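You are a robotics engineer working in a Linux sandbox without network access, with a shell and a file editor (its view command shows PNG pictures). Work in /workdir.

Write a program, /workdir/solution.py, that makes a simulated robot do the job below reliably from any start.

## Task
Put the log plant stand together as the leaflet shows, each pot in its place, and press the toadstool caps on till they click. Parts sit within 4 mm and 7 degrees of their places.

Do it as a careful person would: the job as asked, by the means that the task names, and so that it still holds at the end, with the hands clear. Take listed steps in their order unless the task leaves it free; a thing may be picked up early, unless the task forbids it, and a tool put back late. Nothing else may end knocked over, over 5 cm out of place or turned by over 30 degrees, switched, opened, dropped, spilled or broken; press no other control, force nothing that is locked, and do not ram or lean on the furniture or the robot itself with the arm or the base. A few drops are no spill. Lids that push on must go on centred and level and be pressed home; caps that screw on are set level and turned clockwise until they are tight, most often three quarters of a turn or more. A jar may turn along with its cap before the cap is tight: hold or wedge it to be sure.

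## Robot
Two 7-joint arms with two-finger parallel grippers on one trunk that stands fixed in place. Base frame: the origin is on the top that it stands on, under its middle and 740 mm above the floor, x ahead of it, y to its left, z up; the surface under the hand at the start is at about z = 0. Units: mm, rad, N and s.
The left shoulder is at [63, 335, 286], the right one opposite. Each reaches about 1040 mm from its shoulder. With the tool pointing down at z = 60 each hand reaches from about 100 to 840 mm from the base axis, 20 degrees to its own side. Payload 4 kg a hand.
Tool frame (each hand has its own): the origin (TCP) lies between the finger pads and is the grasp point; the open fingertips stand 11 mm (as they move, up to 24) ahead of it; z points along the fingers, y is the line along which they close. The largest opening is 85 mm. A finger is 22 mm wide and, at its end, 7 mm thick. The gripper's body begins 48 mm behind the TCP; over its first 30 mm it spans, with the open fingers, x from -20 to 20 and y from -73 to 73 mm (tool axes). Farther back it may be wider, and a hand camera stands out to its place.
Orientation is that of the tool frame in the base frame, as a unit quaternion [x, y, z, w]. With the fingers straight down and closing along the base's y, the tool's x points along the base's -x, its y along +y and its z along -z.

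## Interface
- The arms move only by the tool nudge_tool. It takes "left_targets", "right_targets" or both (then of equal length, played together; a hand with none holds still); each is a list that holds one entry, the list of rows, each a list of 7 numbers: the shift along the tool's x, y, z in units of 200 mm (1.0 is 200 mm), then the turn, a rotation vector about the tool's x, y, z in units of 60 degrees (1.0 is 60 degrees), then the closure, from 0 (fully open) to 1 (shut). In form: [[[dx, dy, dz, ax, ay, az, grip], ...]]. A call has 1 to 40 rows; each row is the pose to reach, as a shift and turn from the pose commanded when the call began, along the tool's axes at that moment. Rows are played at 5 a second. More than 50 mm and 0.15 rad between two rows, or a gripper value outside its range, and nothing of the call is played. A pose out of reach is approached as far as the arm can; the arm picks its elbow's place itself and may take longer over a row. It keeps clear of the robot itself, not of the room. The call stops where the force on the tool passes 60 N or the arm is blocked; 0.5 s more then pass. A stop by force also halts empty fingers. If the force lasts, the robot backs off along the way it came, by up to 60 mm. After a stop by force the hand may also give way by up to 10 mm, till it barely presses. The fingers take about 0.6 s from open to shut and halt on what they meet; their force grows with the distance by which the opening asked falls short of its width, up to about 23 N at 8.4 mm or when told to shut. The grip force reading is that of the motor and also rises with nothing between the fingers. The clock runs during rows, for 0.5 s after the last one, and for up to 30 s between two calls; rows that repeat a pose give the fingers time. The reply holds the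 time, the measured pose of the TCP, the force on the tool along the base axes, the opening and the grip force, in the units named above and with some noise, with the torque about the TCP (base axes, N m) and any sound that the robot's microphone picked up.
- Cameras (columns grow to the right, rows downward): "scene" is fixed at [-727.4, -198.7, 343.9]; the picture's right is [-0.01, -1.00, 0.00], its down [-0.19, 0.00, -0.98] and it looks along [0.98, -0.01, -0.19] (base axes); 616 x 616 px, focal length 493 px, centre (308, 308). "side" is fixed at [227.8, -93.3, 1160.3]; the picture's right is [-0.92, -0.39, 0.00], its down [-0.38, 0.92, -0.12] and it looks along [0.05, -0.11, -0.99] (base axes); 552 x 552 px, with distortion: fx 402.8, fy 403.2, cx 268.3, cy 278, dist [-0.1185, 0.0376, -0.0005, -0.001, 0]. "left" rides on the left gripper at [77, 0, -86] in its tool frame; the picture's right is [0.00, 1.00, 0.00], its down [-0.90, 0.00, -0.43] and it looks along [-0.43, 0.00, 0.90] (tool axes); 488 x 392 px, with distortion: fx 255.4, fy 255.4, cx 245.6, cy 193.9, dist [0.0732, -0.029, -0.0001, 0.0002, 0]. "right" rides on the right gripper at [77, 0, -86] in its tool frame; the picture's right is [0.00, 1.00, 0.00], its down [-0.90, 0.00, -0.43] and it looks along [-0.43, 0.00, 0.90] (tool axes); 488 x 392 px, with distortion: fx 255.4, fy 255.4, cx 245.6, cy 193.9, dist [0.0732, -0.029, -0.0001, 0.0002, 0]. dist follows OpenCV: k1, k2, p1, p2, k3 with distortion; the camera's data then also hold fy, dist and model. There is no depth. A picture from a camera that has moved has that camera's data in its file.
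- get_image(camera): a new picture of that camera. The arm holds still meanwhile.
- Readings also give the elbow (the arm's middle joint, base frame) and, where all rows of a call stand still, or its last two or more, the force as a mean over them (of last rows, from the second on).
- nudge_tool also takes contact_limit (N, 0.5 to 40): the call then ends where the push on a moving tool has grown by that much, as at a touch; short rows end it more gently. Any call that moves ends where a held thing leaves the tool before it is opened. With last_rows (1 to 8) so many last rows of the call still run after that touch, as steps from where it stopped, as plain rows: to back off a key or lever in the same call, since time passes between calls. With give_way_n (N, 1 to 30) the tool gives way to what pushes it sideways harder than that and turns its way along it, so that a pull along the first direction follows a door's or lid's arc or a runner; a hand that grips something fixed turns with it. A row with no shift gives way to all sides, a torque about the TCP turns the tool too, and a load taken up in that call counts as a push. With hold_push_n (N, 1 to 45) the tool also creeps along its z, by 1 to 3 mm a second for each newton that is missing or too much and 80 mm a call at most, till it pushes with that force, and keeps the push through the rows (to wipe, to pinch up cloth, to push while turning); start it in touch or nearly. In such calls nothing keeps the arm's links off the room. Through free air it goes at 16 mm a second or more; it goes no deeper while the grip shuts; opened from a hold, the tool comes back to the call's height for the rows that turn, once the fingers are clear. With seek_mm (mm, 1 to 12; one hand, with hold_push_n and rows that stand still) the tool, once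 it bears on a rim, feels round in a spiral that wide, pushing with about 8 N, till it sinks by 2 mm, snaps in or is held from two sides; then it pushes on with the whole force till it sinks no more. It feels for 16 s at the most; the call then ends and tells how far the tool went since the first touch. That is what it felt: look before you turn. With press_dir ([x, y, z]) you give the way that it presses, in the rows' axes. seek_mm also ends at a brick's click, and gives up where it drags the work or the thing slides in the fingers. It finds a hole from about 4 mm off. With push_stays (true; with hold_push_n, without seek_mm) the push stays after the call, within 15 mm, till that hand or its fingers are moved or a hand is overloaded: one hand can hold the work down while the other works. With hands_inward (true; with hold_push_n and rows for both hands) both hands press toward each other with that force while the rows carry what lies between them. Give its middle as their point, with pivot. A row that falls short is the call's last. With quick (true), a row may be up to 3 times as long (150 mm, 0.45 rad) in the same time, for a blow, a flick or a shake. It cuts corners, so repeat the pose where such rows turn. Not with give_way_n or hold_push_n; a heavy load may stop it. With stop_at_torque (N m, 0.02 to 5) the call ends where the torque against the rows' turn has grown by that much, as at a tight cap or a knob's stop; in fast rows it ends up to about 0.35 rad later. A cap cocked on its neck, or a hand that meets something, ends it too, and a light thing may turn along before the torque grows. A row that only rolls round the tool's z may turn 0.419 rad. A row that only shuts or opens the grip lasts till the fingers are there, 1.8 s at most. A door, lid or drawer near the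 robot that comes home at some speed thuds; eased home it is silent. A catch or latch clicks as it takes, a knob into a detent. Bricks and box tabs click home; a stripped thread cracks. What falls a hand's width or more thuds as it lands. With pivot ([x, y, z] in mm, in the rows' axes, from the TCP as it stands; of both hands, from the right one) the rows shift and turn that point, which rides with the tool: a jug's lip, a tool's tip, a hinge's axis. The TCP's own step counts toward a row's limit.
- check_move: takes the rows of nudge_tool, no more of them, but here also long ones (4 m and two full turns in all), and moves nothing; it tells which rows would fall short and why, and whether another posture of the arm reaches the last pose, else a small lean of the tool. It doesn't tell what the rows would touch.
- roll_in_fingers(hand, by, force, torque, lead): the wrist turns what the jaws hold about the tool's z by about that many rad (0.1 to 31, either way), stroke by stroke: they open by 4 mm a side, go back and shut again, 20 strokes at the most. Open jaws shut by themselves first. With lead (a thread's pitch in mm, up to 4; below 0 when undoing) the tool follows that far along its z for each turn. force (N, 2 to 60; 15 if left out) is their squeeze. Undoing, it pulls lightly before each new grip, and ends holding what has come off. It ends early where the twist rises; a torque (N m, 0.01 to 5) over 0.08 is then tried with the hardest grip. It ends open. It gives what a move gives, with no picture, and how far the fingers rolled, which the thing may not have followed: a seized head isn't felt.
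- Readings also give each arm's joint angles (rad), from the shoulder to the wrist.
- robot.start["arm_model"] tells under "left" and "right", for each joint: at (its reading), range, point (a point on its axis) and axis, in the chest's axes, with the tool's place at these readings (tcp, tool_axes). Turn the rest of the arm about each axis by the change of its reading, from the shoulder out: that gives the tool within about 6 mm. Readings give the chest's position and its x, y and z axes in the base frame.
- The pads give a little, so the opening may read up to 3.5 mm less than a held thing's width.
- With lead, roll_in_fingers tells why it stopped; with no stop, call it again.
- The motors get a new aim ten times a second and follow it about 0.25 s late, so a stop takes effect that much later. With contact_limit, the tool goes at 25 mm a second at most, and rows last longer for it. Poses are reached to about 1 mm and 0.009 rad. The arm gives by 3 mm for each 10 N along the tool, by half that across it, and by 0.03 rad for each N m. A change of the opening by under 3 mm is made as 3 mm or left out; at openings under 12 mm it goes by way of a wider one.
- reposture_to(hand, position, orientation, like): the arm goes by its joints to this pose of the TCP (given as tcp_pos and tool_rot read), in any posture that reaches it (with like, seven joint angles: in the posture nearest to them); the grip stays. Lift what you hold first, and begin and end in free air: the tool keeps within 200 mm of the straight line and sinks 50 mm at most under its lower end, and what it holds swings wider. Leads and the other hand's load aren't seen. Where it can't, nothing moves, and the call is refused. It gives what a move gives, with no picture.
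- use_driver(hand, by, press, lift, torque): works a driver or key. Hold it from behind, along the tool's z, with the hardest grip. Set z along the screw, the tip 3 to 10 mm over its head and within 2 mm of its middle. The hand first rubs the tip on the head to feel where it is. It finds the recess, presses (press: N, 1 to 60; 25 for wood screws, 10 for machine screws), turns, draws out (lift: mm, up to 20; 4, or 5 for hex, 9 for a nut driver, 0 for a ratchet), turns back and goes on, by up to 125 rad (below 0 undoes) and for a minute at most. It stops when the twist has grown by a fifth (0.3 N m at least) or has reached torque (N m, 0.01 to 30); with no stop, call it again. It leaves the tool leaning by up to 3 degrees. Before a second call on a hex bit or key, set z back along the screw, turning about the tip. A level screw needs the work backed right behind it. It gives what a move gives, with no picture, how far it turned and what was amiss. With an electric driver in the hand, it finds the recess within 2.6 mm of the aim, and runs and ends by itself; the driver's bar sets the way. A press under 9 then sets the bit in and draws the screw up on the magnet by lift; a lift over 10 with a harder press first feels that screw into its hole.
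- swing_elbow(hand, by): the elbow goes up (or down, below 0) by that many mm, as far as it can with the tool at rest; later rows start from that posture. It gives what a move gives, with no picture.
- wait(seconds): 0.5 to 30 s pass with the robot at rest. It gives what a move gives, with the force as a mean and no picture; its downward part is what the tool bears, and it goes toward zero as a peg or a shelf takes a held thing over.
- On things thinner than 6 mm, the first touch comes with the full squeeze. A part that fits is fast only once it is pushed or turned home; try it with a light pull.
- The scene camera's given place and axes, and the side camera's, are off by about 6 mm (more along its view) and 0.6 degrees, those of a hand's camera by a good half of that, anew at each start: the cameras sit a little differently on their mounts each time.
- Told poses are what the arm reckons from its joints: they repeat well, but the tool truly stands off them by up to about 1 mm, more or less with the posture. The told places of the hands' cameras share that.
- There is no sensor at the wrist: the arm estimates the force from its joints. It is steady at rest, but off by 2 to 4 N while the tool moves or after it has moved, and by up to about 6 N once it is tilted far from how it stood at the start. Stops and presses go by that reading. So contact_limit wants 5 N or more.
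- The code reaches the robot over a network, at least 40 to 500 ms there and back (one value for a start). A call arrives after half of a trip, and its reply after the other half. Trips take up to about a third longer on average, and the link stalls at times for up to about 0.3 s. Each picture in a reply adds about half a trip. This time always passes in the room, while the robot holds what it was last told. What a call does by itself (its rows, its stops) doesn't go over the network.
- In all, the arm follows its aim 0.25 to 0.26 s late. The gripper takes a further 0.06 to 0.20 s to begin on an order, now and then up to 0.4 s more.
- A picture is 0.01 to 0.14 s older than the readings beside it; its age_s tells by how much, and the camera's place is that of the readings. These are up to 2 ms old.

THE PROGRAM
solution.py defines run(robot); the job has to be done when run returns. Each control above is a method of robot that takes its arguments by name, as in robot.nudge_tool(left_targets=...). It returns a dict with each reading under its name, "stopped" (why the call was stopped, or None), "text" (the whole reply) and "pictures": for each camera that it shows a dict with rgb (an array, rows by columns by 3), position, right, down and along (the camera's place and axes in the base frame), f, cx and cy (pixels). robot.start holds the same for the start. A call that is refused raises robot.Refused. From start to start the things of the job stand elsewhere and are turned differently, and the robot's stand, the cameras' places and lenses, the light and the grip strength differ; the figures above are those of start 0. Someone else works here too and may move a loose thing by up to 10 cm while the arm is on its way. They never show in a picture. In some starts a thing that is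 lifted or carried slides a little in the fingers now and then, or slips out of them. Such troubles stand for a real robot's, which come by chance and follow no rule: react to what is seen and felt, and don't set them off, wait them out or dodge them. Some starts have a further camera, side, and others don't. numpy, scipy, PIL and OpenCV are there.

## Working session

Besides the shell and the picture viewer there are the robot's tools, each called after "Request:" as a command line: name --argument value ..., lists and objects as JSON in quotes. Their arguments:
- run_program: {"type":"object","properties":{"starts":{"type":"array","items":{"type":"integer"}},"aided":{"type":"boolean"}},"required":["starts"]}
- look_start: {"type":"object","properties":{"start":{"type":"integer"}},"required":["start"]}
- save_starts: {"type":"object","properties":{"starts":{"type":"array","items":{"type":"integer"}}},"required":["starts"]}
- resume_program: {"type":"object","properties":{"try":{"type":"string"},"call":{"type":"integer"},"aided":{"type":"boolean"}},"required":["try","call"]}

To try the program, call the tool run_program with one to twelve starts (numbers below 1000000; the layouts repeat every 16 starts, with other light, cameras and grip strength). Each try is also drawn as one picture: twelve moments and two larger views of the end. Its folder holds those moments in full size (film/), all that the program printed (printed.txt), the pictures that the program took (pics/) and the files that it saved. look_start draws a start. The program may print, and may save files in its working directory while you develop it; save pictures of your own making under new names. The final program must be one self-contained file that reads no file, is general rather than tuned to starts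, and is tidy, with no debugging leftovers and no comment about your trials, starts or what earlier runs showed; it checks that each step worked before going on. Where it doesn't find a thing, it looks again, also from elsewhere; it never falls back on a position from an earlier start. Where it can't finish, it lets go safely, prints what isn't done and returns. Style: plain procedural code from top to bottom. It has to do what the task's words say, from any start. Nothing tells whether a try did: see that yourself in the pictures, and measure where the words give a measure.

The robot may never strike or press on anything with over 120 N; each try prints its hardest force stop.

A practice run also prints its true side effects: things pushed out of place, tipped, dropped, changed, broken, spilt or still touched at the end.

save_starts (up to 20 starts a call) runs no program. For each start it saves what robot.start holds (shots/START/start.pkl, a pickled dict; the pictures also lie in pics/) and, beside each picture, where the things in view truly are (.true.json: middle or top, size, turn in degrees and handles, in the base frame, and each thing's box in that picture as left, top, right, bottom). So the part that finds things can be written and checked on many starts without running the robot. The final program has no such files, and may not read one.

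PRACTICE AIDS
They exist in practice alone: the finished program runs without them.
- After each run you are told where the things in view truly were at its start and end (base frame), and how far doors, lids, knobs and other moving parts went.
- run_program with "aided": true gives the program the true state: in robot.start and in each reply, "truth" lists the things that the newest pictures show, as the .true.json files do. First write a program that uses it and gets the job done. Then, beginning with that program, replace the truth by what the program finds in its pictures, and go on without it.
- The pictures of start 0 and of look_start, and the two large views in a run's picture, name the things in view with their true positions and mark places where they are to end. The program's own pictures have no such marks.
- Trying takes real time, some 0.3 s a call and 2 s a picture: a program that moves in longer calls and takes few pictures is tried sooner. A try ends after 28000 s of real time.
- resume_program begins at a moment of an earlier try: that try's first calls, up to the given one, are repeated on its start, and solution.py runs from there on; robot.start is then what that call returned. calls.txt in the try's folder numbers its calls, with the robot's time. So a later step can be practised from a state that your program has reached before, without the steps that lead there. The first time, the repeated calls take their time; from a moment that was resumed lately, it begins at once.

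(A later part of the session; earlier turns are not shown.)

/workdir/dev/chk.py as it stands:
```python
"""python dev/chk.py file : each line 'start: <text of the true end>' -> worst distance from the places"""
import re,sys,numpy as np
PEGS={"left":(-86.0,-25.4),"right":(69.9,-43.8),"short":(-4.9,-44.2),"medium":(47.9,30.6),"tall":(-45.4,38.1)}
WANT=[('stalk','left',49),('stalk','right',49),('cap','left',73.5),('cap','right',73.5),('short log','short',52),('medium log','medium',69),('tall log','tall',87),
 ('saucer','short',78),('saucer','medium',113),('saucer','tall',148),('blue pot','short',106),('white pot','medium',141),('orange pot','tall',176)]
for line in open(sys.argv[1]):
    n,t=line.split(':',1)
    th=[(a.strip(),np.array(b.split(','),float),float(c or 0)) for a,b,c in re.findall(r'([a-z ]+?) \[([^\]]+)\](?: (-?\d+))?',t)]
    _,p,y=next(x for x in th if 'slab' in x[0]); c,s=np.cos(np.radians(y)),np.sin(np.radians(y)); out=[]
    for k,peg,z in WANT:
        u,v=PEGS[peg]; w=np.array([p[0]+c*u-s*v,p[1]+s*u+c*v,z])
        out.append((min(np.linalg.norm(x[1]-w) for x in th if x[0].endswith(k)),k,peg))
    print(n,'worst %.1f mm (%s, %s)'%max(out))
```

View /workdir/runs/029_start157/film.png

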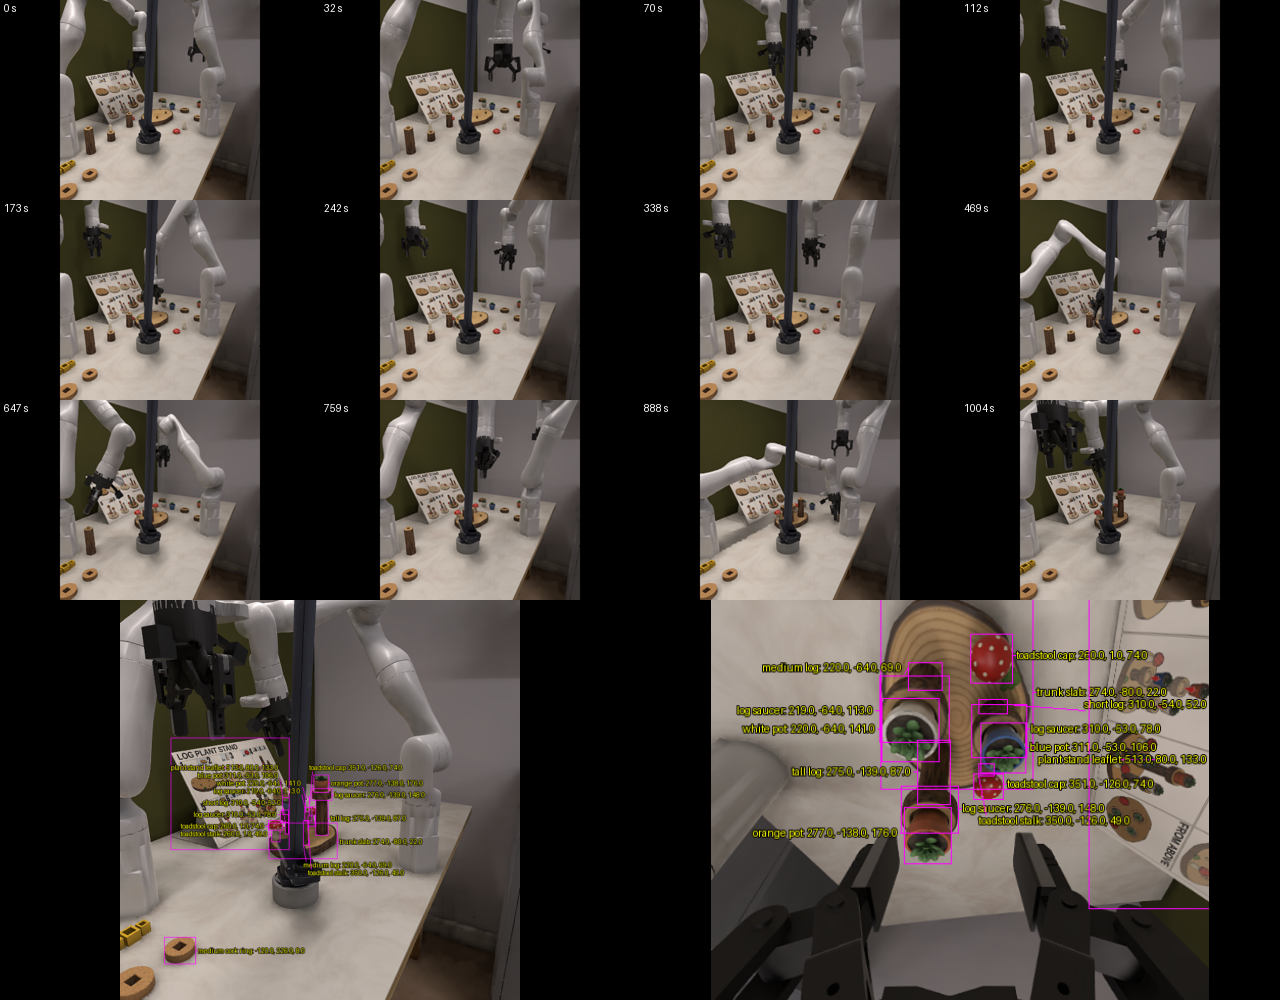

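Request:
run_program --starts '[1600,23457,48002,77779,130004,250005,404006,555559,700010,901231]'

```text
start 1600: the program ran to its end; ended at 831 s after 490 calls; force stops 0; side effects: none; picture: runs/030_start1600/film.png
truly, at the start (base frame, mm): trunk slab middle [328.0, -155.0, 22.0], turned -45.0 degrees; tall log middle [344.0, 26.0, 60.0], turned -74.0 degrees; log saucer middle [295.0, -330.0, 11.0], turned -110.0 degrees; orange pot middle [537.0, -198.0, 25.0], turned 21.0 degrees; medium log middle [-6.0, 142.0, 42.0], turned 146.0 degrees; log saucer middle [404.0, -348.0, 11.0], turned -45.0 degrees; white pot middle [470.0, -549.0, 25.0], turned 44.0 degrees; short log middle [113.0, 184.0, 25.0], turned -134.0 degrees; log saucer middle [352.0, -474.0, 11.0], turned -14.0 degrees; blue pot middle [499.0, -297.0, 25.0], turned -47.0 degrees; toadstool stalk middle [285.0, 131.0, 22.0], turned 140.0 degrees; toadstool stalk middle [456.0, -57.0, 22.0], turned 43.0 degrees; toadstool cap middle [278.0, 52.0, 10.0], turned 56.0 degrees; toadstool cap middle [201.0, -1.0, 10.0], turned -153.0 degrees; plant stand leaflet middle [570.0, 23.0, 133.0], turned -45.0 degrees
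truly, at the end (base frame, mm): trunk slab middle [328.0, -155.0, 22.0], turned -45.0 degrees; tall log middle [324.0, -96.0, 87.0], turned -89.0 degrees; log saucer middle [294.0, -183.0, 78.0], turned -140.0 degrees; orange pot middle [325.0, -96.0, 176.0], turned 51.0 degrees; medium log middle [384.0, -168.0, 69.0], turned 56.0 degrees; log saucer middle [384.0, -167.0, 113.0], turned -30.0 degrees; white pot middle [385.0, -167.0, 141.0], turned 117.0 degrees; short log middle [294.0, -183.0, 52.0], turned 76.0 degrees; log saucer middle [324.0, -97.0, 148.0], turned 76.0 degrees; blue pot middle [295.0, -183.0, 106.0], turned -2.0 degrees; toadstool stalk middle [347.0, -236.0, 49.0], turned 35.0 degrees; toadstool stalk middle [249.0, -113.0, 49.0], turned 14.0 degrees; toadstool cap middle [347.0, -236.0, 74.0], turned -4.0 degrees; toadstool cap middle [249.0, -113.0, 74.0], turned -153.0 degrees; plant stand leaflet middle [570.0, 23.0, 133.0], turned -45.0 degrees
Setback: the white pot is not where it was
The plant stand is put together.

start 23457: the program ran to its end; ended at 848 s after 444 calls; force stops 0; side effects: none; picture: runs/030_start23457/film.png
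truly, at the start (base frame, mm): trunk slab middle [322.0, -192.0, 22.0], turned -90.0 degrees; tall log middle [142.0, -97.0, 60.0], turned -47.0 degrees; log saucer middle [174.0, -324.0, 11.0], turned 79.0 degrees; orange pot middle [340.0, -400.0, 25.0], turned 70.0 degrees; medium log middle [73.0, -133.0, 42.0], turned -102.0 degrees; log saucer middle [85.0, -521.0, 11.0], turned -117.0 degrees; white pot middle [174.0, -434.0, 25.0], turned 158.0 degrees; short log middle [237.0, -3.0, 25.0], turned -48.0 degrees; log saucer middle [352.0, -529.0, 11.0], turned -73.0 degrees; blue pot middle [479.0, -116.0, 25.0], turned 122.0 degrees; toadstool stalk middle [497.0, -194.0, 22.0], turned -76.0 degrees; toadstool stalk middle [168.0, -157.0, 22.0], turned -11.0 degrees; toadstool cap middle [287.0, 206.0, 10.0], turned 177.0 degrees; toadstool cap middle [518.0, 21.0, 10.0], turned 98.0 degrees; plant stand leaflet middle [625.0, -235.0, 133.0], turned -91.0 degrees
truly, at the end (base frame, mm): trunk slab middle [323.0, -192.0, 22.0], turned -90.0 degrees; tall log middle [361.0, -147.0, 87.0], turned -17.0 degrees; log saucer middle [361.0, -147.0, 148.0], turned 94.0 degrees; orange pot middle [361.0, -146.0, 176.0], turned 100.0 degrees; medium log middle [353.0, -240.0, 69.0], turned -72.0 degrees; log saucer middle [353.0, -239.0, 113.0], turned -151.0 degrees; white pot middle [353.0, -239.0, 141.0], turned 118.0 degrees; short log middle [279.0, -187.0, 52.0], turned -62.0 degrees; log saucer middle [279.0, -187.0, 78.0], turned 3.0 degrees; blue pot middle [278.0, -189.0, 106.0], turned 109.0 degrees; toadstool stalk middle [297.0, -106.0, 49.0], turned -44.0 degrees; toadstool stalk middle [279.0, -262.0, 49.0], turned 47.0 degrees; toadstool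 cap middle [279.0, -262.0, 74.0], turned -3.0 degrees; toadstool cap middle [297.0, -106.0, 73.0], turned 75.0 degrees; plant stand leaflet middle [625.0, -235.0, 133.0], turned -91.0 degrees
The plant stand is put together.

start 48002: the program ran to its end; ended at 785 s after 498 calls; force stops 0; side effects: none; picture: runs/030_start48002/film.png
truly, at the start (base frame, mm): trunk slab middle [299.0, -151.0, 22.0], turned -42.0 degrees; tall log middle [180.0, 169.0, 60.0], turned 109.0 degrees; log saucer middle [299.0, -392.0, 11.0], turned -98.0 degrees; orange pot middle [614.0, -148.0, 25.0], turned 164.0 degrees; medium log middle [78.0, 203.0, 42.0], turned -113.0 degrees; log saucer middle [479.0, -237.0, 11.0], turned -132.0 degrees; white pot middle [725.0, -217.0, 25.0], turned -168.0 degrees; short log middle [55.0, 74.0, 25.0], turned -157.0 degrees; log saucer middle [461.0, -389.0, 11.0], turned -99.0 degrees; blue pot middle [609.0, -368.0, 25.0], turned 151.0 degrees; toadstool stalk middle [183.0, 40.0, 22.0], turned -47.0 degrees; toadstool stalk middle [451.0, -70.0, 22.0], turned -138.0 degrees; toadstool cap middle [221.0, -315.0, 10.0], turned -88.0 degrees; toadstool cap middle [116.0, -188.0, 10.0], turned 138.0 degrees; plant stand leaflet middle [472.0, 123.0, 133.0], turned -44.0 degrees
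truly, at the end (base frame, mm): trunk slab middle [299.0, -151.0, 22.0], turned -42.0 degrees; tall log middle [291.0, -93.0, 87.0], turned 49.0 degrees; log saucer middle [291.0, -93.0, 148.0], turned -128.0 degrees; orange pot middle [291.0, -94.0, 176.0], turned -152.0 degrees; medium log middle [355.0, -161.0, 69.0], turned 97.0 degrees; log saucer middle [266.0, -181.0, 78.0], turned 153.0 degrees; white pot middle [355.0, -161.0, 141.0], turned -109.0 degrees; short log middle [266.0, -181.0, 52.0], turned -127.0 degrees; log saucer middle [356.0, -161.0, 113.0], turned -69.0 degrees; blue pot middle [267.0, -182.0, 106.0], turned -134.0 degrees; toadstool stalk middle [322.0, -231.0, 49.0], turned 48.0 degrees; toadstool stalk middle [218.0, -113.0, 49.0], turned -169.0 degrees; toadstool cap middle [322.0, -231.0, 73.0], turned -108.0 degrees; toadstool cap middle [218.0, -113.0, 74.0], turned 167.0 degrees; plant stand leaflet middle [472.0, 123.0, 133.0], turned -44.0 degrees; medium cork ring middle [-120.0, 226.0, 8.0], turned -45.0 degrees
The plant stand is put together.

start 77779: the program ran to its end; ended at 711 s after 513 calls; force stops 0; side effects: none; picture: runs/030_start77779/film.png
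truly, at the start (base frame, mm): trunk slab middle [276.0, -90.0, 22.0], turned -41.0 degrees; tall log middle [72.0, 143.0, 60.0], turned -151.0 degrees; log saucer middle [391.0, -241.0, 11.0], turned 128.0 degrees; orange pot middle [387.0, 6.0, 25.0], turned 65.0 degrees; medium log middle [-52.0, 200.0, 42.0], turned -9.0 degrees; log saucer middle [162.0, -194.0, 11.0], turned -56.0 degrees; white pot middle [499.0, -160.0, 25.0], turned 85.0 degrees; short log middle [186.0, 67.0, 25.0], turned 102.0 degrees; log saucer middle [605.0, -384.0, 11.0], turned 132.0 degrees; blue pot middle [409.0, -359.0, 25.0], turned -47.0 degrees; toadstool stalk middle [516.0, -225.0, 22.0], turned 144.0 degrees; toadstool stalk middle [264.0, 180.0, 22.0], turned 96.0 degrees; toadstool cap middle [219.0, 141.0, 10.0], turned 38.0 degrees; toadstool cap middle [66.0, -91.0, 10.0], turned 28.0 degrees; plant stand leaflet middle [521.0, 82.0, 133.0], turned -46.0 degrees
truly, at the end (base frame, mm): trunk slab middle [276.0, -90.0, 22.0], turned -41.0 degrees; tall log middle [268.0, -32.0, 87.0], turned 165.0 degrees; log saucer middle [243.0, -120.0, 78.0], turned 98.0 degrees; orange pot middle [268.0, -31.0, 176.0], turned 80.0 degrees; medium log middle [333.0, -99.0, 69.0], turned -24.0 degrees; log saucer middle [268.0, -32.0, 148.0], turned -71.0 degrees; white pot middle [334.0, -99.0, 141.0], turned 100.0 degrees; short log middle [244.0, -120.0, 52.0], turned 117.0 degrees; log saucer middle [333.0, -99.0, 113.0], turned -168.0 degrees; blue pot middle [242.0, -122.0, 106.0], turned -2.0 degrees; toadstool stalk middle [195.0, -52.0, 49.0], turned -156.0 degrees; toadstool stalk middle [300.0, -170.0, 49.0], turned -22.0 degrees; toadstool cap middle [195.0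, -52.0, 74.0], turned 23.0 degrees; toadstool cap middle [300.0, -170.0, 73.0], turned 62.0 degrees; plant stand leaflet middle [521.0, 82.0, 133.0], turned -46.0 degrees; medium cork ring middle [-120.0, 226.0, 8.0], turned -45.0 degrees
Setback: the cap is not where it was
The plant stand is put together.

start 130004: the program ran to its end; ended at 760 s after 542 calls; force stops 0; side effects: none; picture: runs/030_start130004/film.png
truly, at the start (base frame, mm): trunk slab middle [293.0, -120.0, 22.0], turned -45.0 degrees; tall log middle [128.0, -231.0, 60.0], turned 164.0 degrees; log saucer middle [281.0, -335.0, 11.0], turned 112.0 degrees; orange pot middle [231.0, -255.0, 25.0], turned 69.0 degrees; medium log middle [235.0, 174.0, 42.0], turned -32.0 degrees; log saucer middle [547.0, -425.0, 11.0], turned -139.0 degrees; white pot middle [682.0, -233.0, 25.0], turned 106.0 degrees; short log middle [247.0, 76.0, 25.0], turned -66.0 degrees; log saucer middle [514.0, -201.0, 11.0], turned 158.0 degrees; blue pot middle [613.0, -365.0, 25.0], turned 18.0 degrees; toadstool stalk middle [188.0, 2.0, 22.0], turned -139.0 degrees; toadstool stalk middle [311.0, 45.0, 22.0], turned 101.0 degrees; toadstool cap middle [117.0, 24.0, 10.0], turned -109.0 degrees; toadstool cap middle [353.0, 10.0, 10.0], turned 143.0 degrees; plant stand leaflet middle [505.0, 77.0, 133.0], turned -48.0 degrees
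truly, at the end (base frame, mm): trunk slab middle [346.0, -160.0, 22.0], turned -45.0 degrees; tall log middle [341.0, -101.0, 87.0], turned -166.0 degrees; log saucer middle [311.0, -188.0, 78.0], turned 158.0 degrees; orange pot middle [342.0, -102.0, 176.0], turned 84.0 degrees; medium log middle [402.0, -173.0, 69.0], turned -107.0 degrees; log saucer middle [402.0, -173.0, 113.0], turned -94.0 degrees; white pot middle [403.0, -172.0, 141.0], turned 136.0 degrees; short log middle [311.0, -188.0, 52.0], turned -141.0 degrees; log saucer middle [342.0, -101.0, 148.0], turned -172.0 degrees; blue pot middle [312.0, -188.0, 106.0], turned 63.0 degrees; toadstool stalk middle [365.0, -241.0, 49.0], turned -139.0 degrees; toadstool stalk middle [267.0, -118.0, 49.0], turned 85.0 degrees; toadstool cap middle [365.0, -241.0, 73.0], turned -19.0 degrees; toadstool cap middle [267.0, -118.0, 73.0], turned 128.0 degrees; plant stand leaflet middle [505.0, 77.0, 133.0], turned -48.0 degrees
Setback: the views of the slab disagree
The plant stand is put together.

start 250005: the program ran to its end; ended at 804 s after 500 calls; force stops 0; side effects: none; picture: runs/030_start250005/film.png
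truly, at the start (base frame, mm): trunk slab middle [222.0, -190.0, 22.0], turned -45.0 degrees; tall log middle [110.0, -33.0, 60.0], turned -109.0 degrees; log saucer middle [274.0, -404.0, 11.0], turned -168.0 degrees; orange pot middle [431.0, -291.0, 25.0], turned 162.0 degrees; medium log middle [62.0, -236.0, 42.0], turned -28.0 degrees; log saucer middle [355.0, -342.0, 11.0], turned 98.0 degrees; white pot middle [630.0, -290.0, 25.0], turned 108.0 degrees; short log middle [167.0, 64.0, 25.0], turned -153.0 degrees; log saucer middle [520.0, -480.0, 11.0], turned 62.0 degrees; blue pot middle [528.0, -310.0, 25.0], turned -163.0 degrees; toadstool stalk middle [176.0, -346.0, 22.0], turned 19.0 degrees; toadstool stalk middle [358.0, -128.0, 22.0], turned -87.0 degrees; toadstool cap middle [48.0, 80.0, 10.0], turned 123.0 degrees; toadstool cap middle [119.0, 193.0, 10.0], turned 91.0 degrees; plant stand leaflet middle [420.0, 32.0, 133.0], turned -46.0 degrees
truly, at the end (base frame, mm): trunk slab middle [222.0, -190.0, 22.0], turned -45.0 degrees; tall log middle [217.0, -132.0, 87.0], turned -94.0 degrees; log saucer middle [188.0, -219.0, 78.0], turned -153.0 degrees; orange pot middle [217.0, -130.0, 176.0], turned -146.0 degrees; medium log middle [278.0, -203.0, 69.0], turned -13.0 degrees; log saucer middle [217.0, -131.0, 148.0], turned 147.0 degrees; white pot middle [278.0, -202.0, 141.0], turned 153.0 degrees; short log middle [188.0, -218.0, 52.0], turned 26.0 degrees; log saucer middle [278.0, -203.0, 113.0], turned 122.0 degrees; blue pot middle [188.0, -219.0, 106.0], turned 152.0 degrees; toadstool stalk middle [241.0, -271.0, 49.0], turned 18.0 degrees; toadstool stalk middle [143.0, -148.0, 49.0], turned -104.0 degrees; toadstool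 cap middle [241.0, -271.0, 73.0], turned 92.0 degrees; toadstool cap middle [143.0, -148.0, 73.0], turned -150.0 degrees; plant stand leaflet middle [420.0, 32.0, 133.0], turned -46.0 degrees; small cork ring middle [-311.0, 276.0, 8.0], turned -45.0 degrees
The plant stand is put together.

start 404006: the program ran to its end; ended at 680 s after 430 calls; force stops 0; side effects: none; picture: runs/030_start404006/film.png
truly, at the start (base frame, mm): trunk slab middle [289.0, -276.0, 22.0], turned -139.0 degrees; tall log middle [239.0, -119.0, 60.0], turned -68.0 degrees; log saucer middle [465.0, -376.0, 11.0], turned 7.0 degrees; orange pot middle [509.0, -283.0, 25.0], turned -147.0 degrees; medium log middle [214.0, 53.0, 42.0], turned -41.0 degrees; log saucer middle [345.0, -489.0, 11.0], turned 173.0 degrees; white pot middle [248.0, -578.0, 25.0], turned -169.0 degrees; short log middle [67.0, -89.0, 25.0], turned -42.0 degrees; log saucer middle [589.0, -585.0, 11.0], turned 111.0 degrees; blue pot middle [576.0, -395.0, 25.0], turned -97.0 degrees; toadstool stalk middle [183.0, -28.0, 22.0], turned 40.0 degrees; toadstool stalk middle [344.0, -85.0, 22.0], turned 88.0 degrees; toadstool cap middle [93.0, 143.0, 10.0], turned -176.0 degrees; toadstool cap middle [146.0, -181.0, 10.0], turned -99.0 degrees; plant stand leaflet middle [505.0, -47.0, 133.0], turned -45.0 degrees
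truly, at the end (base frame, mm): trunk slab middle [289.0, -276.0, 22.0], turned -139.0 degrees; tall log middle [348.0, -275.0, 87.0], turned -53.0 degrees; log saucer middle [273.0, -331.0, 113.0], turned 66.0 degrees; orange pot middle [349.0, -275.0, 176.0], turned -147.0 degrees; medium log middle [273.0, -331.0, 69.0], turned -71.0 degrees; log saucer middle [264.0, -239.0, 78.0], turned -142.0 degrees; white pot middle [273.0, -330.0, 141.0], turned -125.0 degrees; short log middle [264.0, -240.0, 52.0], turned 2.0 degrees; log saucer middle [348.0, -274.0, 148.0], turned 171.0 degrees; blue pot middle [263.0, -240.0, 106.0], turned 9.0 degrees; toadstool stalk middle [208.0, -289.0, 49.0], turned 175.0 degrees; toadstool stalk middle [336.0, -200.0, 49.0], turned 75.0 degrees; toadstool cap middle [208.0, -290.0, 74.0], turned -56.0 degrees; toadstool cap middle [336.0, -201.0, 74.0], turned -84.0 degrees; plant stand leaflet middle [505.0, -47.0, 133.0], turned -45.0 degrees
The plant stand is put together.

start 555559: the program ran to its end; ended at 778 s after 458 calls; force stops 0; side effects: none; picture: runs/030_start555559/film.png
truly, at the start (base frame, mm): trunk slab middle [247.0, -142.0, 22.0], turned 33.0 degrees; tall log middle [239.0, 114.0, 60.0], turned 38.0 degrees; log saucer middle [356.0, -281.0, 11.0], turned -29.0 degrees; orange pot middle [488.0, -550.0, 25.0], turned -119.0 degrees; medium log middle [53.0, 172.0, 42.0], turned -141.0 degrees; log saucer middle [509.0, -183.0, 11.0], turned -78.0 degrees; white pot middle [519.0, -340.0, 25.0], turned -73.0 degrees; short log middle [107.0, 33.0, 25.0], turned -30.0 degrees; log saucer middle [659.0, -400.0, 11.0], turned -118.0 degrees; blue pot middle [659.0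, -169.0, 25.0], turned 164.0 degrees; toadstool stalk middle [303.0, 83.0, 22.0], turned -137.0 degrees; toadstool stalk middle [120.0, 112.0, 22.0], turned -88.0 degrees; toadstool cap middle [100.0, -81.0, 10.0], turned 39.0 degrees; toadstool cap middle [175.0, 145.0, 10.0], turned -59.0 degrees; plant stand leaflet middle [497.0, 95.0, 133.0], turned -45.0 degrees
truly, at the end (base frame, mm): trunk slab middle [247.0, -142.0, 22.0], turned 33.0 degrees; tall log middle [188.0, -134.0, 87.0], turned 8.0 degrees; log saucer middle [267.0, -182.0, 78.0], turned -44.0 degrees; orange pot middle [187.0, -135.0, 176.0], turned -29.0 degrees; medium log middle [272.0, -91.0, 69.0], turned -141.0 degrees; log saucer middle [272.0, -91.0, 113.0], turned -93.0 degrees; white pot middle [270.0, -91.0, 141.0], turned -13.0 degrees; short log middle [267.0, -182.0, 52.0], turned -16.0 degrees; log saucer middle [188.0, -135.0, 148.0], turned 17.0 degrees; blue pot middle [266.0, -182.0, 106.0], turned -91.0 degrees; toadstool stalk middle [189.0, -210.0, 49.0], turned 71.0 degrees; toadstool stalk middle [330.0, -141.0, 49.0], turned -148.0 degrees; toadstool cap middle [189.0, -210.0, 74.0], turned 55.0 degrees; toadstool cap middle [330.0, -141.0, 73.0], turned -135.0 degrees; plant stand leaflet middle [497.0, 95.0, 133.0], turned -45.0 degrees
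The plant stand is put together.

start 700010: the program ran to its end; ended at 696 s after 511 calls; force stops 0; side effects: none; picture: runs/030_start700010/film.png
truly, at the start (base frame, mm): trunk slab middle [322.0, -292.0, 22.0], turned -90.0 degrees; tall log middle [474.0, -189.0, 60.0], turned 9.0 degrees; log saucer middle [466.0, -319.0, 11.0], turned 26.0 degrees; orange pot middle [391.0, -475.0, 25.0], turned -146.0 degrees; medium log middle [169.0, -138.0, 42.0], turned 2.0 degrees; log saucer middle [475.0, -633.0, 11.0], turned -179.0 degrees; white pot middle [177.0, -320.0, 25.0], turned -135.0 degrees; short log middle [256.0, -17.0, 25.0], turned 51.0 degrees; log saucer middle [268.0, -661.0, 11.0], turned -98.0 degrees; blue pot middle [305.0, -751.0, 25.0], turned 131.0 degrees; toadstool stalk middle [236.0, -142.0, 22.0], turned 156.0 degrees; toadstool stalk middle [470.0, -100.0, 22.0], turned -17.0 degrees; toadstool cap middle [400.0, -3.0, 10.0], turned 136.0 degrees; toadstool cap middle [387.0, -128.0, 10.0], turned -17.0 degrees; plant stand leaflet middle [624.0, -290.0, 133.0], turned -90.0 degrees; two-way hub middle [380.0, 265.0, 10.0], turned -90.0 degrees
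truly, at the end (base frame, mm): trunk slab middle [323.0, -292.0, 22.0], turned -90.0 degrees; tall log middle [361.0, -247.0, 87.0], turned -6.0 degrees; log saucer middle [279.0, -288.0, 78.0], turned 11.0 degrees; orange pot middle [360.0, -247.0, 176.0], turned -116.0 degrees; medium log middle [354.0, -340.0, 69.0], turned 107.0 degrees; log saucer middle [361.0, -247.0, 148.0], turned -123.0 degrees; white pot middle [353.0, -340.0, 141.0], turned 180.0 degrees; short log middle [279.0, -287.0, 52.0], turned 38.0 degrees; log saucer middle [354.0, -340.0, 113.0], turned -22.0 degrees; blue pot middle [279.0, -288.0, 106.0], turned -79.0 degrees; toadstool stalk middle [279.0, -362.0, 49.0], turned -116.0 degrees; toadstool stalk middle [297.0, -206.0, 49.0], turned -32.0 degrees; toadstool cap middle [279.0, -362.0, 73.0], turned -149.0 degrees; toadstool cap middle [297.0, -206.0, 73.0], turned -31.0 degrees; plant stand leaflet middle [624.0, -290.0, 133.0], turned -90.0 degrees; medium cork ring middle [275.0, 245.0, 8.0], turned -90.0 degrees
Setback: the saucer is not where it was
The plant stand is put together.

start 901231: the program ran to its end; ended at 892 s after 601 calls; force stops 0; side effects: none; picture: runs/030_start901231/film.png
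truly, at the start (base frame, mm): trunk slab middle [248.0, -240.0, 22.0], turned 38.0 degrees; tall log middle [210.0, -18.0, 60.0], turned -174.0 degrees; log saucer middle [258.0, -479.0, 11.0], turned -9.0 degrees; orange pot middle [583.0, -475.0, 25.0], turned -16.0 degrees; medium log middle [84.0, 121.0, 42.0], turned 69.0 degrees; log saucer middle [621.0, -260.0, 11.0], turned 40.0 degrees; white pot middle [162.0, -397.0, 25.0], turned 118.0 degrees; short log middle [210.0, 133.0, 25.0], turned 97.0 degrees; log saucer middle [514.0, -415.0, 11.0], turned -48.0 degrees; blue pot middle [589.0, -363.0, 25.0], turned 88.0 degrees; toadstool stalk middle [-21.0, -144.0, 22.0], turned -113.0 degrees; toadstool stalk middle [121.0, 44.0, 22.0], turned -118.0 degrees; toadstool cap middle [101.0, -160.0, 10.0], turned -165.0 degrees; toadstool cap middle [308.0, -59.0, 10.0], turned -114.0 degrees; plant stand leaflet middle [477.0, -10.0, 133.0], turned -44.0 degrees
truly, at the end (base frame, mm): trunk slab middle [248.0, -240.0, 22.0], turned 38.0 degrees; tall log middle [189.0, -237.0, 87.0], turned -99.0 degrees; log saucer middle [272.0, -277.0, 78.0], turned 7.0 degrees; orange pot middle [189.0, -236.0, 176.0], turned 149.0 degrees; medium log middle [268.0, -186.0, 69.0], turned -111.0 degrees; log saucer middle [189.0, -237.0, 148.0], turned 161.0 degrees; white pot middle [269.0, -187.0, 141.0], turned 103.0 degrees; short log middle [271.0, -277.0, 52.0], turned -83.0 degrees; log saucer middle [268.0, -186.0, 113.0], turned 29.0 degrees; blue pot middle [271.0, -277.0, 106.0], turned -168.0 degrees; toadstool stalk middle [195.0, -312.0, 49.0], turned -102.0 degrees; toadstool stalk middle [330.0, -231.0, 49.0], turned -101.0 degrees; toadstool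 cap middle [195.0, -312.0, 73.0], turned -133.0 degrees; toadstool cap middle [330.0, -231.0, 73.0], turned -114.0 degrees; medium cork ring middle [-120.0, 156.0, 8.0], turned -45.0 degrees; two-way hub middle [-60.0, 244.0, 10.0], turned -45.0 degrees
Setback: the cap did not go onto its seat
Setback: the part left the right hand
The plant stand is put together.
```

```bash
cd /workdir; cat > /tmp/e030.txt <<'E'
1600: slab [328,-155,22] -45; tall log [324,-96,87]; saucer [294,-183,78]; orange pot [325,-96,176]; medium log [384,-168,69]; saucer [384,-167,113]; white pot [385,-167,141]; short log [294,-183,52]; saucer [324,-97,148]; blue pot [295,-183,106]; stalk [347,-236,49]; stalk [249,-113,49]; cap [347,-236,74]; cap [249,-113,74]
23457: slab [323,-192,22] -90; tall log [361,-147,87]; saucer [361,-147,148]; orange pot [361,-146,176]; medium log [353,-240,69]; saucer [353,-239,113]; white pot [353,-239,141]; short log [279,-187,52]; saucer [279,-187,78]; blue pot [278,-189,106]; stalk [297,-106,49]; stalk [279,-262,49]; cap [279,-262,74]; cap [297,-106,73]
48002: slab [299,-151,22] -42; tall log [291,-93,87]; saucer [291,-93,148]; orange pot [291,-94,176]; medium log [355,-161,69]; saucer [266,-181,78]; white pot [355,-161,141]; short log [266,-181,52]; saucer [356,-161,113]; blue pot [267,-182,106]; stalk [322,-231,49]; stalk [218,-113,49]; cap [322,-231,73]; cap [218,-113,74]
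77779: slab [276,-90,22] -41; tall log [268,-32,87]; saucer [243,-120,78]; orange pot [268,-31,176]; medium log [333,-99,69]; saucer [268,-32,148]; white pot [334,-99,141]; short log [244,-120,52]; saucer [333,-99,113]; blue pot [242,-122,106]; stalk [195,-52,49]; stalk [300,-170,49]; cap [195,-52,74]; cap [300,-170,73]
130004: slab [346,-160,22] -45; tall log [341,-101,87]; saucer [311,-188,78]; orange pot [342,-102,176]; medium log [402,-173,69]; saucer [402,-173,113]; white pot [403,-172,141]; short log [311,-188,52]; saucer [342,-101,148]; blue pot [312,-188,106]; stalk [365,-241,49]; stalk [267,-118,49]; cap [365,-241,73]; cap [267,-118,73]
250005: slab [222,-190,22] -45; tall log [217,-132,87]; saucer [188,-219,78]; orange pot [217,-130,176]; medium log [278,-203,69]; saucer [217,-131,148]; white pot [278,-202,141]; short log [188,-218,52]; saucer [278,-203,113]; blue pot [188,-219,106]; stalk [241,-271,49]; stalk [143,-148,49]; cap [241,-271,73]; cap [143,-148,73]
404006: slab [289,-276,22] -139; tall log [348,-275,87]; saucer [273,-331,113]; orange pot [349,-275,176]; medium log [273,-331,69]; saucer [264,-239,78]; white pot [273,-330,141]; short log [264,-240,52]; saucer [348,-274,148]; blue pot [263,-240,106]; stalk [208,-289,49]; stalk [336,-200,49]; cap [208,-290,74]; cap [336,-201,74]
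555559: slab [247,-142,22] 33; tall log [188,-134,87]; saucer [267,-182,78]; orange pot [187,-135,176]; medium log [272,-91,69]; saucer [272,-91,113]; white pot [270,-91,141]; short log [267,-182,52]; saucer [188,-135,148]; blue pot [266,-182,106]; stalk [189,-210,49]; stalk [330,-141,49]; cap [189,-210,74]; cap [330,-141,73]
700010: slab [323,-292,22] -90; tall log [361,-247,87]; saucer [279,-288,78]; orange pot [360,-247,176]; medium log [354,-340,69]; saucer [361,-247,148]; white pot [353,-340,141]; short log [279,-287,52]; saucer [354,-340,113]; blue pot [279,-288,106]; stalk [279,-362,49]; stalk [297,-206,49]; cap [279,-362,73]; cap [297,-206,73]
901231: slab [248,-240,22] 38; tall log [189,-237,87]; saucer [272,-277,78]; orange pot [189,-236,176]; medium log [268,-186,69]; saucer [189,-237,148]; white pot [269,-187,141]; short log [271,-277,52]; saucer [268,-186,113]; blue pot [271,-277,106]; stalk [195,-312,49]; stalk [330,-231,49]; cap [195,-312,73]; cap [330,-231,73]
E
python dev/chk.py /tmp/e030.txt
cmp solution.py <(cat src_v10/p*.py) && echo "solution = clean src_v10"
for d in runs/028_* runs/029_* runs/030_*; do cmp -s solution.py $d/solution.py || echo "differs: $d"; done
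echo "--- file access, truth, prints, comments"; grep -nE 'open\(|pickle|truth|np\.load|imread|print\(|import ' solution.py; grep -nE '^\s*#' solution.py | grep -v -- '-----' | cut -c1-170
echo "--- setbacks in the 30 tries"; grep -h Setback runs/028_*/printed.txt runs/029_*/printed.txt runs/030_*/printed.txt | sort | uniq -c; grep -l 'put together' runs/028_*/printed.txt runs/029_*/printed.txt runs/030_*/printed.txt | wc -l
```

```text
1600 worst 2.2 mm (orange pot, tall)
23457 worst 2.1 mm (blue pot, short)
48002 worst 1.9 mm (blue pot, short)
77779 worst 2.3 mm (blue pot, short)
130004 worst 1.6 mm (orange pot, tall)
250005 worst 1.4 mm (saucer, short)
404006 worst 1.5 mm (cap, left)
555559 worst 1.7 mm (saucer, medium)
700010 worst 1.2 mm (orange pot, tall)
901231 worst 2.2 mm (white pot, medium)
solution = clean src_v10
--- file access, truth, prints, comments
6:from types import SimpleNamespace
8:import cv2
9:import numpy as np
10:from scipy.interpolate import CubicSpline
11:from scipy.spatial.transform import Rotation
1913:            print("Setback:", setback)
1920:    print("Not done: " + ", ".join(undone) if undone else "The plant stand is put together.")
26:# In the tool's frame: the camera, the edge of the box opposite it, and the middle of the view that the fingers leave free.
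42:# The kit. A profile runs from the middle of a part's foot to its top: radius, height and colour up to there.
43:# width is what the jaws read on the part, grip how high above its foot the fingertips end, and socket how far it
44:# sinks onto its seat. rests gives the tilts at which it can rest, each with the merit of a fit beyond doubt.
67:# The slab in its own frame: where its pale wood meets the bark (every 10 degrees), its leaf and its pegs.
75:# The leaflet's drawings, by which it is told: middle and half sizes across and up its sloping face, and darkness.
81:# Colours as against the table top: hue in degrees, the range of saturation and that of log brightness.
89:# The leaflet's steps in their order: the part, the peg over which it goes, and its foot's height there.
90:# A cap that has clicked is one part with its stalk, a toadstool, whose step then takes the place of theirs.
1502:    # A stalk takes on the slab's tint, so only its outline tells.
--- setbacks in the 30 tries
      3 Setback: stopped in row 3 (left hand): the held thing left the tool; the commanded pose is now the measured one
      1 Setback: stopped in row 3 (right hand): the held thing left the tool; the commanded pose is now the measured one
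      2 Setback: the cap did not go onto its seat
      2 Setback: the cap is not where it was
      1 Setback: the part left the right hand
      1 Setback: the saucer is not where it was
      3 Setback: the views of the slab disagree
      2 Setback: the white pot is not where it was
30
```

View /workdir/runs/030_start901231/film.png

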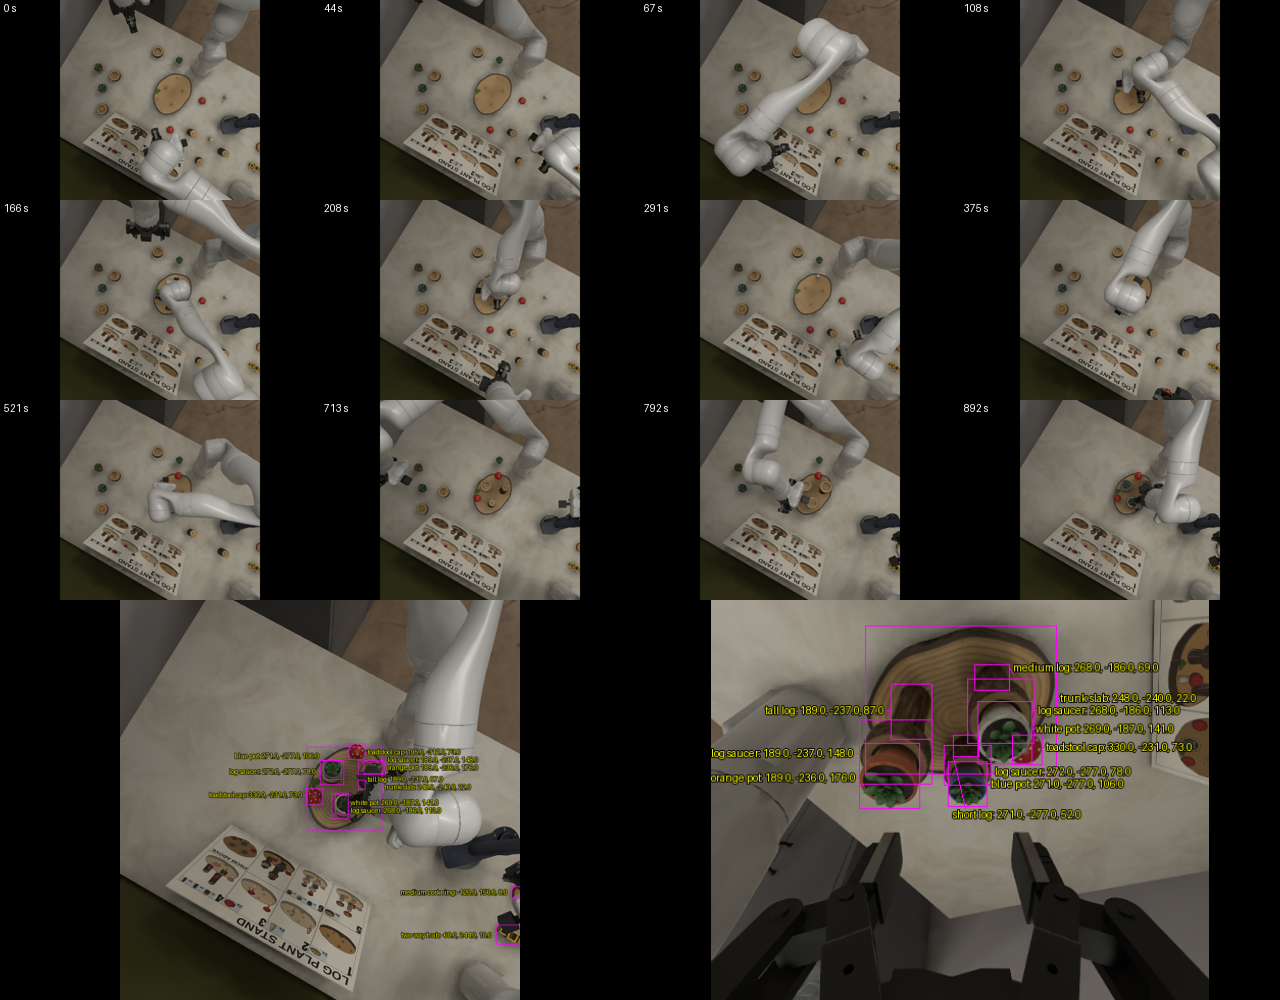

